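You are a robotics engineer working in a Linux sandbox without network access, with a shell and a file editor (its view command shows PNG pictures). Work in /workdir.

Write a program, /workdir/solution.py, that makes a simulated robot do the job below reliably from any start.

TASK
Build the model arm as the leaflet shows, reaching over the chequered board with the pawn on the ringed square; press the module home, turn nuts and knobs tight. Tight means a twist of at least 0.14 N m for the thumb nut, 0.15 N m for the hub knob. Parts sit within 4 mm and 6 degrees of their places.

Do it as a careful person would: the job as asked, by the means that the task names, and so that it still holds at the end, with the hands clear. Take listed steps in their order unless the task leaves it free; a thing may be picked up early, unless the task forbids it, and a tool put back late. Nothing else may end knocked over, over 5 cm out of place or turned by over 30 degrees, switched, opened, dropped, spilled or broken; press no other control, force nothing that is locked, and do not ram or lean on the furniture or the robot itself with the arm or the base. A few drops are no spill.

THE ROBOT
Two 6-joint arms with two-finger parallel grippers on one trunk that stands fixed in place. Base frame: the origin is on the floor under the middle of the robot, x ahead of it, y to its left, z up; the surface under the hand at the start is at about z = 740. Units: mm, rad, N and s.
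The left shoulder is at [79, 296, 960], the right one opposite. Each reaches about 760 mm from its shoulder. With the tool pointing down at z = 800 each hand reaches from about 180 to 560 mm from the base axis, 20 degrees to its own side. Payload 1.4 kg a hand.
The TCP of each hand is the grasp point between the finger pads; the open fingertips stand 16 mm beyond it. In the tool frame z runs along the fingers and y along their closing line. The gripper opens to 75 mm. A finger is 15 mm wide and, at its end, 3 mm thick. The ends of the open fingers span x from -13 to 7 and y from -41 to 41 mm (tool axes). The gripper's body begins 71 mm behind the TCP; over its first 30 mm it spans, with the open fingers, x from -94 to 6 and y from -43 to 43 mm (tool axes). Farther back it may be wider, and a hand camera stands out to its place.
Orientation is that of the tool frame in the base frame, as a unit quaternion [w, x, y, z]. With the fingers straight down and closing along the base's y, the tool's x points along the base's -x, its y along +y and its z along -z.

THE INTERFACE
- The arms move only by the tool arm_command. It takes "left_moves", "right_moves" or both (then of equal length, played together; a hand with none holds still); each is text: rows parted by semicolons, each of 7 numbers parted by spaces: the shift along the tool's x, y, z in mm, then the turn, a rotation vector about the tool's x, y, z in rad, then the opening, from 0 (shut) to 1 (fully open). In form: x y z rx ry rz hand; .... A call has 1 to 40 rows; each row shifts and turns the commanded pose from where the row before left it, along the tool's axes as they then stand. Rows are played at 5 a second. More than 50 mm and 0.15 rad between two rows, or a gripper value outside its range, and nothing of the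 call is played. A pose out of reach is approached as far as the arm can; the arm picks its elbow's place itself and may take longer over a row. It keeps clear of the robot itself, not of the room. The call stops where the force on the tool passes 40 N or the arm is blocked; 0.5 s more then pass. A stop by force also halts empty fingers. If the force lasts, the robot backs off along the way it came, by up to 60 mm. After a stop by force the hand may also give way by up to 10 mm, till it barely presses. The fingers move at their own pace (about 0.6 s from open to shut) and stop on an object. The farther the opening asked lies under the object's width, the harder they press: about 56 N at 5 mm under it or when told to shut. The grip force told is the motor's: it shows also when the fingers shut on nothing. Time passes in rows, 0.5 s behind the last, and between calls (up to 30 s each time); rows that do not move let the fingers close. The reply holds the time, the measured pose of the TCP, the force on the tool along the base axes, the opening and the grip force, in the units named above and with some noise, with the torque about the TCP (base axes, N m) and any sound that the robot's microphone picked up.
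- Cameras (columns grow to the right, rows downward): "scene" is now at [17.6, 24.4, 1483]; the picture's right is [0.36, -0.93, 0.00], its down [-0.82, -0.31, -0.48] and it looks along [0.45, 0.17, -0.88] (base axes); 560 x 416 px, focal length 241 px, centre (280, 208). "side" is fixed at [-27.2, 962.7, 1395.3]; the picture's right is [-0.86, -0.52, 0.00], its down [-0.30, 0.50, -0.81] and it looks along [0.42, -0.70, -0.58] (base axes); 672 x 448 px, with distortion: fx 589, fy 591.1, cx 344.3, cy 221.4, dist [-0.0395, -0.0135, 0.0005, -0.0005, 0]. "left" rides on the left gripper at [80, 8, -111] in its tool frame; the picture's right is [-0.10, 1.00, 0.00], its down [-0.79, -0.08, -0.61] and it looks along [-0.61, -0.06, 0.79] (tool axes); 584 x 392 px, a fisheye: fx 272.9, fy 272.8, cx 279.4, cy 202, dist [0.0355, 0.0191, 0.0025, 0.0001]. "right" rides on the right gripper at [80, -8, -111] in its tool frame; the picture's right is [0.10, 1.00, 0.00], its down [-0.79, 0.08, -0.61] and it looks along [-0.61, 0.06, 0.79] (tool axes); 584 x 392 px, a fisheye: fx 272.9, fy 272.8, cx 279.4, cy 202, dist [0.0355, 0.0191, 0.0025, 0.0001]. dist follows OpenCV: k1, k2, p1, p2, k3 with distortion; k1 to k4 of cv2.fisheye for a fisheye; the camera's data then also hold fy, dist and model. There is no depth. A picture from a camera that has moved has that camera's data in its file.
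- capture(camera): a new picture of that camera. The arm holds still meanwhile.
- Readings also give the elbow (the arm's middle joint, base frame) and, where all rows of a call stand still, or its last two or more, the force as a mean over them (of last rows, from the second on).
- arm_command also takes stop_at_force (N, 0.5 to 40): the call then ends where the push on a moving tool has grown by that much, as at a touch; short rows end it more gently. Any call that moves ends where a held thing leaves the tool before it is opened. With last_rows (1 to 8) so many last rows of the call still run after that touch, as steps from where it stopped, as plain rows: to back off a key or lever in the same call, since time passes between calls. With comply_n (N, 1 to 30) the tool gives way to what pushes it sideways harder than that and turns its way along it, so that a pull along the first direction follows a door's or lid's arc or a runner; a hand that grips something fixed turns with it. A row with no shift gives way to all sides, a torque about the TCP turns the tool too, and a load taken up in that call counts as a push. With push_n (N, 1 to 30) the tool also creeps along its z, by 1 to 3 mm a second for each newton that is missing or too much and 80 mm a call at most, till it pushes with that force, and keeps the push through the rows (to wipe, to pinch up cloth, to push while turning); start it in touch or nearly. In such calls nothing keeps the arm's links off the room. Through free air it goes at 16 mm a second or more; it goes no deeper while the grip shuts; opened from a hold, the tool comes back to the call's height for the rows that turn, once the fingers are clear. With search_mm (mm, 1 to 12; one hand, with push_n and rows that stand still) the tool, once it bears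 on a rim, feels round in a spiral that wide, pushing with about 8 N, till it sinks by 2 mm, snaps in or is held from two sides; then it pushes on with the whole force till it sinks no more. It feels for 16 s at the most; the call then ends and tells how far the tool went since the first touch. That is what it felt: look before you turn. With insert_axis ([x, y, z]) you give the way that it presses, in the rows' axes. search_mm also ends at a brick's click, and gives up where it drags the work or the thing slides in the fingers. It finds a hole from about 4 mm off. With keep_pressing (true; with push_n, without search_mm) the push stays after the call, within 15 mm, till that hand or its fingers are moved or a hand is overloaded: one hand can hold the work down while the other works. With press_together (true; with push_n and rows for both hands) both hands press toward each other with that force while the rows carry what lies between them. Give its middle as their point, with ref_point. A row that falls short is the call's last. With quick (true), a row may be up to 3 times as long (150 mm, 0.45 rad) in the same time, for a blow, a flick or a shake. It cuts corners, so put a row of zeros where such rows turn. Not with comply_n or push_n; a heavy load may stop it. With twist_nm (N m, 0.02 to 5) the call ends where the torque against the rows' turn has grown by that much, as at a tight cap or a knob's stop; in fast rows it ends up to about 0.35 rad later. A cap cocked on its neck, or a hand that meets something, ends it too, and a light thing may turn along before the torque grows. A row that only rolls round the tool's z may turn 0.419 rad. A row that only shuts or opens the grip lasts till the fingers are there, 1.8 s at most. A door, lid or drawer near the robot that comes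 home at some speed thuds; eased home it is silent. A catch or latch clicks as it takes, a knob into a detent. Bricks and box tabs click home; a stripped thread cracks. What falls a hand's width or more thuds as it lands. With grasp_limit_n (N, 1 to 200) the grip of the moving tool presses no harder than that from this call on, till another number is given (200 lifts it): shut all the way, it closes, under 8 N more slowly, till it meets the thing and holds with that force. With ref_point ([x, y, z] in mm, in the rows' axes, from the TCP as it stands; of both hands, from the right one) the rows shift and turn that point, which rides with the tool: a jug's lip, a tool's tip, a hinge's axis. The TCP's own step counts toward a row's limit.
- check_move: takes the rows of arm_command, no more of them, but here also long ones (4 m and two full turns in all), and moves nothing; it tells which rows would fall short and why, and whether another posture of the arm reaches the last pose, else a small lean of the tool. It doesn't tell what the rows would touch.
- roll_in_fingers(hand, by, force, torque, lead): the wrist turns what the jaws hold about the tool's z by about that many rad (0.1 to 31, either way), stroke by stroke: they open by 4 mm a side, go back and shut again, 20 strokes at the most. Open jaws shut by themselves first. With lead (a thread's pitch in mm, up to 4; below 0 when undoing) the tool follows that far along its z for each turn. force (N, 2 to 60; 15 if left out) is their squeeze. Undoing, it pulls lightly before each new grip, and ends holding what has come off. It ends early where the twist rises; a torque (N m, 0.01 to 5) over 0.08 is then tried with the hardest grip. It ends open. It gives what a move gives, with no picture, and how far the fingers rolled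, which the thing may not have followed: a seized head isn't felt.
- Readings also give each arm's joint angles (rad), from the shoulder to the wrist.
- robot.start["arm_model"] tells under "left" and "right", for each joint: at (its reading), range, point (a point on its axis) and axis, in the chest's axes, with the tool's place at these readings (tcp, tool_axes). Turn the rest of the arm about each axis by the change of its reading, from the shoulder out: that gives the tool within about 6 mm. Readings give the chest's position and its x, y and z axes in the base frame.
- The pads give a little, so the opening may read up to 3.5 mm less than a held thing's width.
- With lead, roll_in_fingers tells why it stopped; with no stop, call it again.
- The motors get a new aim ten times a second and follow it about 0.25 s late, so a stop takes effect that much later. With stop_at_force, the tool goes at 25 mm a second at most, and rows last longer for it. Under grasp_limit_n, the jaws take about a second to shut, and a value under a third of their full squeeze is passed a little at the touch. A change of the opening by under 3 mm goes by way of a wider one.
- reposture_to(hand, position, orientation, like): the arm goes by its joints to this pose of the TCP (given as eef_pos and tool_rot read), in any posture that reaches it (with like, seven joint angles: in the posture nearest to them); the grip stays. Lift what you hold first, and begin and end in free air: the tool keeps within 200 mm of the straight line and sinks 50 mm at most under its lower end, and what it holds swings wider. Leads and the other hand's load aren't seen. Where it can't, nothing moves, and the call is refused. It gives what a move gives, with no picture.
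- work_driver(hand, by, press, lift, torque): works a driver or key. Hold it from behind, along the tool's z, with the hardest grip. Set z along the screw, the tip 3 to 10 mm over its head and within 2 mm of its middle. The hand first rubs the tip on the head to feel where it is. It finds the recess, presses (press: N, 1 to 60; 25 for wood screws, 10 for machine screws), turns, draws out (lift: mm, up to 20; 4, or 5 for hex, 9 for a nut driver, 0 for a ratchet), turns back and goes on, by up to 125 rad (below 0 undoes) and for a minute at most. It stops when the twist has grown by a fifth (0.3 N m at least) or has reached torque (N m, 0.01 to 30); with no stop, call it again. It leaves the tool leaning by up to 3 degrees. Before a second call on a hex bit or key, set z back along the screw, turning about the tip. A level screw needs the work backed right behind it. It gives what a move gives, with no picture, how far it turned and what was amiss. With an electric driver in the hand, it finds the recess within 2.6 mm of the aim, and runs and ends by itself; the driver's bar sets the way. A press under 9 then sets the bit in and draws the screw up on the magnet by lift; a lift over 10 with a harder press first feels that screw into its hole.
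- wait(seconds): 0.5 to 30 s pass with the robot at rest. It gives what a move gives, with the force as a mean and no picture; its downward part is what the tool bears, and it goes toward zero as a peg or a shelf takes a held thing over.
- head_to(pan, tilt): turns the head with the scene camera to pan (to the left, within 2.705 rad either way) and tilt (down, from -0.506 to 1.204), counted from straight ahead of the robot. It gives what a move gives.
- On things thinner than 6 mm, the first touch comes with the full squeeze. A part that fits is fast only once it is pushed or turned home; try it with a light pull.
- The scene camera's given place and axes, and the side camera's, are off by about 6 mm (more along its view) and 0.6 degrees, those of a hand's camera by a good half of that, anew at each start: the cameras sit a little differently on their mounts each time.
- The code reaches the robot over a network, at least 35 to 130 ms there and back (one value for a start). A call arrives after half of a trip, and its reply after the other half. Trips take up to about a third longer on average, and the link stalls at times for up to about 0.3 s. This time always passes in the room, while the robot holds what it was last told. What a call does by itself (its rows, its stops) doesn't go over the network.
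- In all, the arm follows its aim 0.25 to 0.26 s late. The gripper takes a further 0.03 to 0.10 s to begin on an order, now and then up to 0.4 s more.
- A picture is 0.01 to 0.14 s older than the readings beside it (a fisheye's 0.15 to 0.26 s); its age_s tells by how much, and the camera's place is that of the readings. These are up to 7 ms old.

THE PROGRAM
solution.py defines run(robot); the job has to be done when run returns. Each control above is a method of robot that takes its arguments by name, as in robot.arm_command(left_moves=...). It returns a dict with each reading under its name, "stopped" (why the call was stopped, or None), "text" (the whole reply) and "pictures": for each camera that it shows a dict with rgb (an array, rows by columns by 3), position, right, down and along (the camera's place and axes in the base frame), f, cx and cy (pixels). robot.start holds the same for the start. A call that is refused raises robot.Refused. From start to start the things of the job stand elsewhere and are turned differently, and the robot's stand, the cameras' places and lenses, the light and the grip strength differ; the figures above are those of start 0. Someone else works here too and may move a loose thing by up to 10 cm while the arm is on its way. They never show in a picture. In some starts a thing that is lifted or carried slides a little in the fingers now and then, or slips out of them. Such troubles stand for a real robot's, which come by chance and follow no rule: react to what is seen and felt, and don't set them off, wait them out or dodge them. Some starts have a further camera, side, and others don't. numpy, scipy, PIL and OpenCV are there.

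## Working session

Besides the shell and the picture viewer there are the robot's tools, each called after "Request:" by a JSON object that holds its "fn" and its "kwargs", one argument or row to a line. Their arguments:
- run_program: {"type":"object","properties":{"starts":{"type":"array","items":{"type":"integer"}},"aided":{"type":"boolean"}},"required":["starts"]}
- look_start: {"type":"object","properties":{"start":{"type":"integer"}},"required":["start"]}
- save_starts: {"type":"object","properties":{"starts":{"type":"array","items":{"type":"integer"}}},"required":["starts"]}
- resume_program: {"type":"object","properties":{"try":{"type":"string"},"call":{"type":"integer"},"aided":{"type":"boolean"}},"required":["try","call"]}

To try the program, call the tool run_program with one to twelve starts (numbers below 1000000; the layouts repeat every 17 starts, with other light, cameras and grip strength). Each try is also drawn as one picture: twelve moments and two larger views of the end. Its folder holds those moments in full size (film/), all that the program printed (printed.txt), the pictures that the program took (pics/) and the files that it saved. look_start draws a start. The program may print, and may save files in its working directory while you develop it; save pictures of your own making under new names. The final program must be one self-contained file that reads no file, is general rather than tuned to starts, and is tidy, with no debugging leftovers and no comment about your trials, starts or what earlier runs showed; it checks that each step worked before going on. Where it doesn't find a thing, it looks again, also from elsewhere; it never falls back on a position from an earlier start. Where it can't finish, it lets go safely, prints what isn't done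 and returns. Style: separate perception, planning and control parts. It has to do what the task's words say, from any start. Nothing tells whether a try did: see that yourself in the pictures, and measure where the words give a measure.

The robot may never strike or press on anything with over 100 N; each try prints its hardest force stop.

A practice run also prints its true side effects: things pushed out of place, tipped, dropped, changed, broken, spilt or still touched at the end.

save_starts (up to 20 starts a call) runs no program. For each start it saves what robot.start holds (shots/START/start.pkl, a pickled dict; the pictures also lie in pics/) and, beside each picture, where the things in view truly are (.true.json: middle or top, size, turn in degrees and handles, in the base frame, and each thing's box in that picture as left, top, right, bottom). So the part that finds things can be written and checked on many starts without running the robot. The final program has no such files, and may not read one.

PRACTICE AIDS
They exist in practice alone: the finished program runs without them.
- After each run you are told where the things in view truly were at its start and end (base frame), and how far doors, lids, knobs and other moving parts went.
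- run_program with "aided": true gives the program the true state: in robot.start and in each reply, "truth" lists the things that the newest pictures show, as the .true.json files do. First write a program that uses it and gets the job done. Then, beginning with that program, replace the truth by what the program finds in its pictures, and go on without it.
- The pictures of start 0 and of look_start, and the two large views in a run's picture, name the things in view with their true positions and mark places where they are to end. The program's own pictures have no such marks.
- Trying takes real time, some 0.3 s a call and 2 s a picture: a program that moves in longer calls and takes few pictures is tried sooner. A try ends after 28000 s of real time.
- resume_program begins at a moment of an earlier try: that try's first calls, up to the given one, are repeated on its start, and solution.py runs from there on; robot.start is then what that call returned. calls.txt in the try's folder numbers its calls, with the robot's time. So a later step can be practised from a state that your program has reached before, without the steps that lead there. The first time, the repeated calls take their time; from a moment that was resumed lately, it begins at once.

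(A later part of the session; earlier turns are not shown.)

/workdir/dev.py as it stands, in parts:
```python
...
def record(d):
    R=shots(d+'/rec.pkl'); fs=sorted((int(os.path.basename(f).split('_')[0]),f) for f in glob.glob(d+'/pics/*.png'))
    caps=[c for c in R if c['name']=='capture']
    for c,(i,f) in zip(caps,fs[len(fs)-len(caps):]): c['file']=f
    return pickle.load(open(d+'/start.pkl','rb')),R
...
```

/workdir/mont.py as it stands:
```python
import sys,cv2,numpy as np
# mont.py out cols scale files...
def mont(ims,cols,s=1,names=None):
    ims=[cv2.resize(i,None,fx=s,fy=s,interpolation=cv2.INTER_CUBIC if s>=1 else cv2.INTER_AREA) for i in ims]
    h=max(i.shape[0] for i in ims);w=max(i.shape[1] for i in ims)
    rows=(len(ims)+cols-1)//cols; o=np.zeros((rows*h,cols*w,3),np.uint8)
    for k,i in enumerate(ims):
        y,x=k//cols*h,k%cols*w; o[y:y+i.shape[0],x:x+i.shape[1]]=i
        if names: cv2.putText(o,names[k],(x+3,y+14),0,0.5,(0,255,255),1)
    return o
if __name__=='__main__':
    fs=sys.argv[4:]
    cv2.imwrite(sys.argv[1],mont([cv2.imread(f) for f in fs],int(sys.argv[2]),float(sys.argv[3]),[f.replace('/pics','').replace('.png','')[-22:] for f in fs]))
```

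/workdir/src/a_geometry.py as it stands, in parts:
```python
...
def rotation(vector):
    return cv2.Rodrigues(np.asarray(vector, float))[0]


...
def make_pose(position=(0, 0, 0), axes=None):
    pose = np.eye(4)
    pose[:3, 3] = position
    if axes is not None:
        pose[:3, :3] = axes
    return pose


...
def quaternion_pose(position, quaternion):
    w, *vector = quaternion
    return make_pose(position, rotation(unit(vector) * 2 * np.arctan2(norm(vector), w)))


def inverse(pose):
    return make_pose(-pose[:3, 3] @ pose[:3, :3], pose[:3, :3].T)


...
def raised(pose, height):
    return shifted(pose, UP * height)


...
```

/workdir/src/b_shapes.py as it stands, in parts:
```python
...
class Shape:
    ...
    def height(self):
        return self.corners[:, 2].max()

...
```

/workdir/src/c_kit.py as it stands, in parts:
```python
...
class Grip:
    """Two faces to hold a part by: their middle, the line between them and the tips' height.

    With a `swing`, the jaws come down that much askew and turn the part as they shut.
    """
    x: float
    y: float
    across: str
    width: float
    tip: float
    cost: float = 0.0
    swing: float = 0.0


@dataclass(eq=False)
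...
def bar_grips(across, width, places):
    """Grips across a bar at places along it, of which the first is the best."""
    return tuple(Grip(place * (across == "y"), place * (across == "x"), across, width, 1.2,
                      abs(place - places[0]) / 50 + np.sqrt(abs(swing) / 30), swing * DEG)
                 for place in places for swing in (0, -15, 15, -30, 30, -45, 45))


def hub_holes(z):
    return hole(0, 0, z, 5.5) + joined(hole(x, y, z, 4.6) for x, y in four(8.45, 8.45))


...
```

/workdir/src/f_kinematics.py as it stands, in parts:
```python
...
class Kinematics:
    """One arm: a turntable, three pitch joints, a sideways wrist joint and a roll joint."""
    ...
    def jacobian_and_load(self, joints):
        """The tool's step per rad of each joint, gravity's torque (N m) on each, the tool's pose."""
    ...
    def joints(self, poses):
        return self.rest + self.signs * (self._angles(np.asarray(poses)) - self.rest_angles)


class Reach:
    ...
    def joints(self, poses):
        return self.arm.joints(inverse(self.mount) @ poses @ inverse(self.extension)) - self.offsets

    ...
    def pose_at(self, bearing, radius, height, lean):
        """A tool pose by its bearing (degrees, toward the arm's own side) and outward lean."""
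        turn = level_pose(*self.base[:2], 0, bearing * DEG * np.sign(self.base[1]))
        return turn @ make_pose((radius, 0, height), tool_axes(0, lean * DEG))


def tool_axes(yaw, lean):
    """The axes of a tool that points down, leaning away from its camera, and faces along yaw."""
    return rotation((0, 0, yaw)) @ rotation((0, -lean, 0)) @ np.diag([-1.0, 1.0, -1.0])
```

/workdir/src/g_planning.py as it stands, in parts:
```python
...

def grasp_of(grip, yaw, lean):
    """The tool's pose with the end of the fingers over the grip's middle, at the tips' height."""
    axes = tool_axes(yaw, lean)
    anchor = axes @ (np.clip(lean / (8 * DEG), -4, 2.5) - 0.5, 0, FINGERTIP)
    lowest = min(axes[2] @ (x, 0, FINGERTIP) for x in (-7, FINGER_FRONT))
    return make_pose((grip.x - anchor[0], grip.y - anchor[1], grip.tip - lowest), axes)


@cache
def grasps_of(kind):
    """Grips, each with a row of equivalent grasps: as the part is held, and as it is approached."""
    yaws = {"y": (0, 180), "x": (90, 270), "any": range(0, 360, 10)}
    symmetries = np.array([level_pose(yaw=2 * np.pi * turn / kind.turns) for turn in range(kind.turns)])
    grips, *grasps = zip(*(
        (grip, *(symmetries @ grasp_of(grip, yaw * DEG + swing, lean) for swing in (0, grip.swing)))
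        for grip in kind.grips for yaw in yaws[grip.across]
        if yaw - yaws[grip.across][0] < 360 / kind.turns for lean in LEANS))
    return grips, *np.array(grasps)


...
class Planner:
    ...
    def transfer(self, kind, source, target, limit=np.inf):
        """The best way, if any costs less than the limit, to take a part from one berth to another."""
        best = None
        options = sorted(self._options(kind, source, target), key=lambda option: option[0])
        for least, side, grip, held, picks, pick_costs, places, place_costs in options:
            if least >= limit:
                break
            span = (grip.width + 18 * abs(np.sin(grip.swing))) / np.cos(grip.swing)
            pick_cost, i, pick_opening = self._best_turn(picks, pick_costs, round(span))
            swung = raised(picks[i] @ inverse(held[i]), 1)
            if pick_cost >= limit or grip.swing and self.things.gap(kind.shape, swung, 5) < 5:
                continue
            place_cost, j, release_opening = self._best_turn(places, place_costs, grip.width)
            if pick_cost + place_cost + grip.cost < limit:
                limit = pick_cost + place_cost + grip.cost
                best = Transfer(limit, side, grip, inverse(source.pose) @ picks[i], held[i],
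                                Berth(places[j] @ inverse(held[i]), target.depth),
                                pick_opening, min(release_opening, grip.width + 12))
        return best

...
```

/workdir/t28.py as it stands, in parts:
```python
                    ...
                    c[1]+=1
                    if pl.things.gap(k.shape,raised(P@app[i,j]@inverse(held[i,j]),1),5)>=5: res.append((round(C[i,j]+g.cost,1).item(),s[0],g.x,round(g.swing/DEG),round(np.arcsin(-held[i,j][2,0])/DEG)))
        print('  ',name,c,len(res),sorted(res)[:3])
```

```bash
cd /workdir; python3 - <<'E'
s=open('src/c_kit.py').read()
s=s.replace('''    With a `swing`, the jaws come down that much askew and turn the part as they shut.
''','''    For more reach the jaws may come down askew and bring the part round as they
    shut: by `swing` about the vertical and by `roll` about the faces' length.
''').replace("    swing: float = 0.0\n","    swing: float = 0.0\n    roll: float = 0.0\n")
a=s.index('    return tuple(Grip(place'); b=s.index('def hub_holes')
s=s[:a]+'''    return tuple(Grip(place * (across == "y"), place * (across == "x"), across, width, 1.2,
                      abs(place - places[0]) / 50 + np.sqrt(abs(swing) / 30) + 0.8 * abs(roll),
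                      swing * DEG, roll * 3.3 / (width + 3))
                 for place in places for swing in range(-48, 49, 12) for roll in (0, -1, 1))


'''+s[b:]
open('src/c_kit.py','w').write(s)
s=open('src/g_planning.py').read()
a=s.index('def grasp_of'); b=s.index('@cache\ndef grasps_of')
s=s[:a]+'''def grasp_of(grip, yaw, lean, roll=0.0):
    """The tool's pose with the end of the fingers over the grip's middle, at the tips' height."""
    axes = rotation((0, 0, yaw)) @ rotation((roll, 0, 0)) @ leaning_axes(lean)
    anchor = axes @ (np.clip(lean / (8 * DEG), -4, 2.5) - 0.5, 0, FINGERTIP)
    lowest = min(axes[2] @ (x, side * (grip.width / 2 + 9), FINGERTIP)
                 for x in (-7, FINGER_FRONT) for side in (-1, 1))
    return make_pose((grip.x - anchor[0], grip.y - anchor[1], grip.tip - lowest), axes)


'''+s[b:]
s=s.replace('''        (grip, *(symmetries @ grasp_of(grip, yaw * DEG + swing, lean) for swing in (0, grip.swing)))
''','''        (grip, symmetries @ grasp_of(grip, yaw * DEG, lean),
         symmetries @ grasp_of(grip, yaw * DEG + grip.swing, lean, grip.roll))
''').replace("swung = raised(picks[i] @ inverse(held[i]), 1)","swung = picks[i] @ inverse(held[i])").replace("swung, 5) < 5","swung, 3) < 3")
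open('src/g_planning.py','w').write(s)
s=open('src/f_kinematics.py').read()
s=s.replace("tool_axes(0, lean * DEG)","leaning_axes(lean * DEG)")
s=s[:s.index('def tool_axes')]+'''def leaning_axes(lean):
    """The axes of a tool that has its camera toward -x and points down and, by the lean, along x."""
    return rotation((0, -lean, 0)) @ np.diag([-1.0, 1.0, -1.0])
'''
open('src/f_kinematics.py','w').write(s)
s=open('t28.py').read()
s=s.replace("round(g.swing/DEG),","round(g.swing/DEG),round(g.roll/DEG),")
open('t28.py','w').write(s)
E
python3 t28.py 0 2 5 8 9 11
```

```text
0 [594. -27.] 87 board edge 541 leaflet 673
   early [732, 324] 203 [(1.3, 'r', 0, 0, -13, 24), (1.4, 'l', 0, 0, -13, -24), (1.5, 'r', 0, 0, 13, -12)]
   late [732, 270] 162 [(1.3, 'r', 0, 0, -13, 24), (1.5, 'r', 0, 0, 13, -12), (1.6, 'r', -25, 0, -13, 16)]
2 [643.  -5.] 78 board edge 585 leaflet 733
   early [303, 105] 51 [(2.3, 'r', 0, -24, 0, 45), (2.3, 'r', 0, 0, -13, 45), (2.4, 'r', -25, -24, 0, 39)]
   late [303, 14] 7 [(3.4, 'r', 55, 12, 13, -33), (3.7, 'r', -55, 12, -13, 39), (4.0, 'r', -55, 12, -13, 45)]
5 [714.  -6.] 99 board edge 646 leaflet 783
   early [21, 0] 0 []
   late [21, 0] 0 []
8 [654.  69.] 86 board edge 606 leaflet 701
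   early [244, 67] 21 [(2.4, 'l', 0, 12, -13, -33), (2.7, 'l', 0, 24, 0, 50), (2.8, 'l', 25, 12, -13, -33)]
   late [244, 13] 6 [(3.1, 'l', -25, 24, 0, 50), (3.2, 'l', 55, 12, -13, -24), (3.4, 'l', 55, 12, -13, -33)]
9 [627.   6.] 82 board edge 588 leaflet 719
   early [415, 119] 44 [(1.9, 'r', 0, 0, -13, 39), (2.3, 'r', 0, 0, -13, 45), (2.4, 'r', -25, 0, -13, 32)]
   late [415, 9] 5 [(4.0, 'r', -55, 12, -13, 45), (4.1, 'r', -55, -36, 13, 39), (4.3, 'r', -55, 12, -13, 50)]
11 [642.  52.] 102 board edge 582 leaflet 729
   early [333, 108] 57 [(1.9, 'l', 0, 0, 13, 39), (1.9, 'l', 0, 24, 0, 39), (2.0, 'l', 0, 12, 0, 45)]
   late [333, 2] 2 [(3.0, 'r', 0, -48, 0, 50), (3.9, 'r', 0, -24, -13, 50)]
```

```bash
cd /workdir; cat > t29.py <<'E'
from dev import *
for n in (8,9,10,11):
    st,R=record('runs/006_start%d'%n)
    for s in SIDES:
        K=Kinematics(st['arm_model'][s],make_pose(st['chest position'])); C=quaternion_pose(st[s+'_eef_pos'],st[s+'_tool_rot']); D=[];F=[]
        for c in R:
            if c['tag']=='stop3': break
            if s+'_moves' in c['kw']:
                for r in c['kw'][s+'_moves'].split(';'):
                    r=np.array(r.split(),float); C=C@make_pose(r[:3],rotation(r[3:6]))
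                if c['tag']=='press':
                  q=np.array(c['reply'][s+'_joint angles'])[MOVING_JOINTS]; D.append(q-K.joints(C)); F.append(K.jacobian_and_load(q)[0].T@np.r_[1e-3*np.array(c['reply'][s+'_force']),c['reply'][s+'_torque']])
        if D:
            D=np.array(D);F=np.array(F); print(n,s,np.array([np.polyfit(D[:,j],F[:,j],1)[0] for j in range(6)]),np.array([np.corrcoef(D[:,j],F[:,j])[0,1] for j in range(6)]),np.ptp(D,axis=0)*1e3)
    s=[k for k in R[-2]['kw']][0][:-6]; K=Kinematics(st['arm_model'][s],make_pose(st['chest position'])); C=None; D=[];F=[]
    for c in R:
        if c['tag'] in('drag','side') and s+'_moves' in c['kw']:
            if C is not None:
                for r in c['kw'][s+'_moves'].split(';'):
                    r=np.array(r.split(),float); C=C@make_pose(r[:3],rotation(r[3:6]))
                q=np.array(c['reply'][s+'_joint angles'])[MOVING_JOINTS]; D.append(q-K.joints(C)); F.append(K.jacobian_and_load(q)[0].T@np.r_[1e-3*np.array(c['reply'][s+'_force']),c['reply'][s+'_torque']])
        elif c['tag']=='push' and s+'_moves' in c['kw']: C=quaternion_pose(c['reply'][s+'_eef_pos'],c['reply'][s+'_tool_rot'])
    D=np.array(D);F=np.array(F); print('  drag',np.array([np.polyfit(D[:,j],F[:,j],1)[0] for j in range(6)]),np.array([np.corrcoef(D[:,j],F[:,j])[0,1] for j in range(6)]),np.ptp(D,axis=0)*1e3)
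E
python3 t29.py
```

```text
8 right [   -91.27     79.06    107.96      6.62 135230.91      7.13] [-0.26  0.99  0.81  0.71  0.3   0.12] [  3.   107.14  31.73 120.06   0.     2.  ]
  drag [ 84.21 101.79  33.08  10.77  13.34  10.84] [0.95 0.97 0.9  0.92 0.98 0.97] [ 40.13 114.23 111.7  267.75 126.39  53.76]
9 right [ -8.36  84.26 113.27   5.04 -39.04  10.13] [-0.04  0.99  0.91  0.62 -0.3   0.24] [  2.   102.94  33.07 136.     1.     2.  ]
  drag [76.34 89.23 43.24  9.12 11.97 10.16] [0.96 0.97 0.97 0.86 0.96 0.97] [ 41.12 133.72 104.49 258.21 124.25  49.99]
10 right [-78.7   71.29  81.97  12.56 -20.67   4.93] [-0.16  0.99  0.93  0.88 -0.07  0.14] [  2.   100.98  31.45 125.43   1.     2.  ]
  drag [ 64.52 101.26  33.06  10.05  12.04   9.48] [0.95 0.95 0.9  0.87 0.96 0.97] [ 41.26 112.8  137.2  258.53 122.03  44.26]
11 left [ 3.27e+01  6.95e+01  6.50e+01  1.31e+01  1.43e+11 -4.15e+01] [ 0.12  0.98  0.9   0.97  0.34 -0.  ] [  2.    91.36  31.69 113.05   0.     0.  ]
  drag [65.52 86.86 40.47 11.64 12.71  8.5 ] [0.98 0.98 0.88 0.85 0.97 0.97] [ 53.03 112.4   99.05 202.66 159.03  57.03]
```

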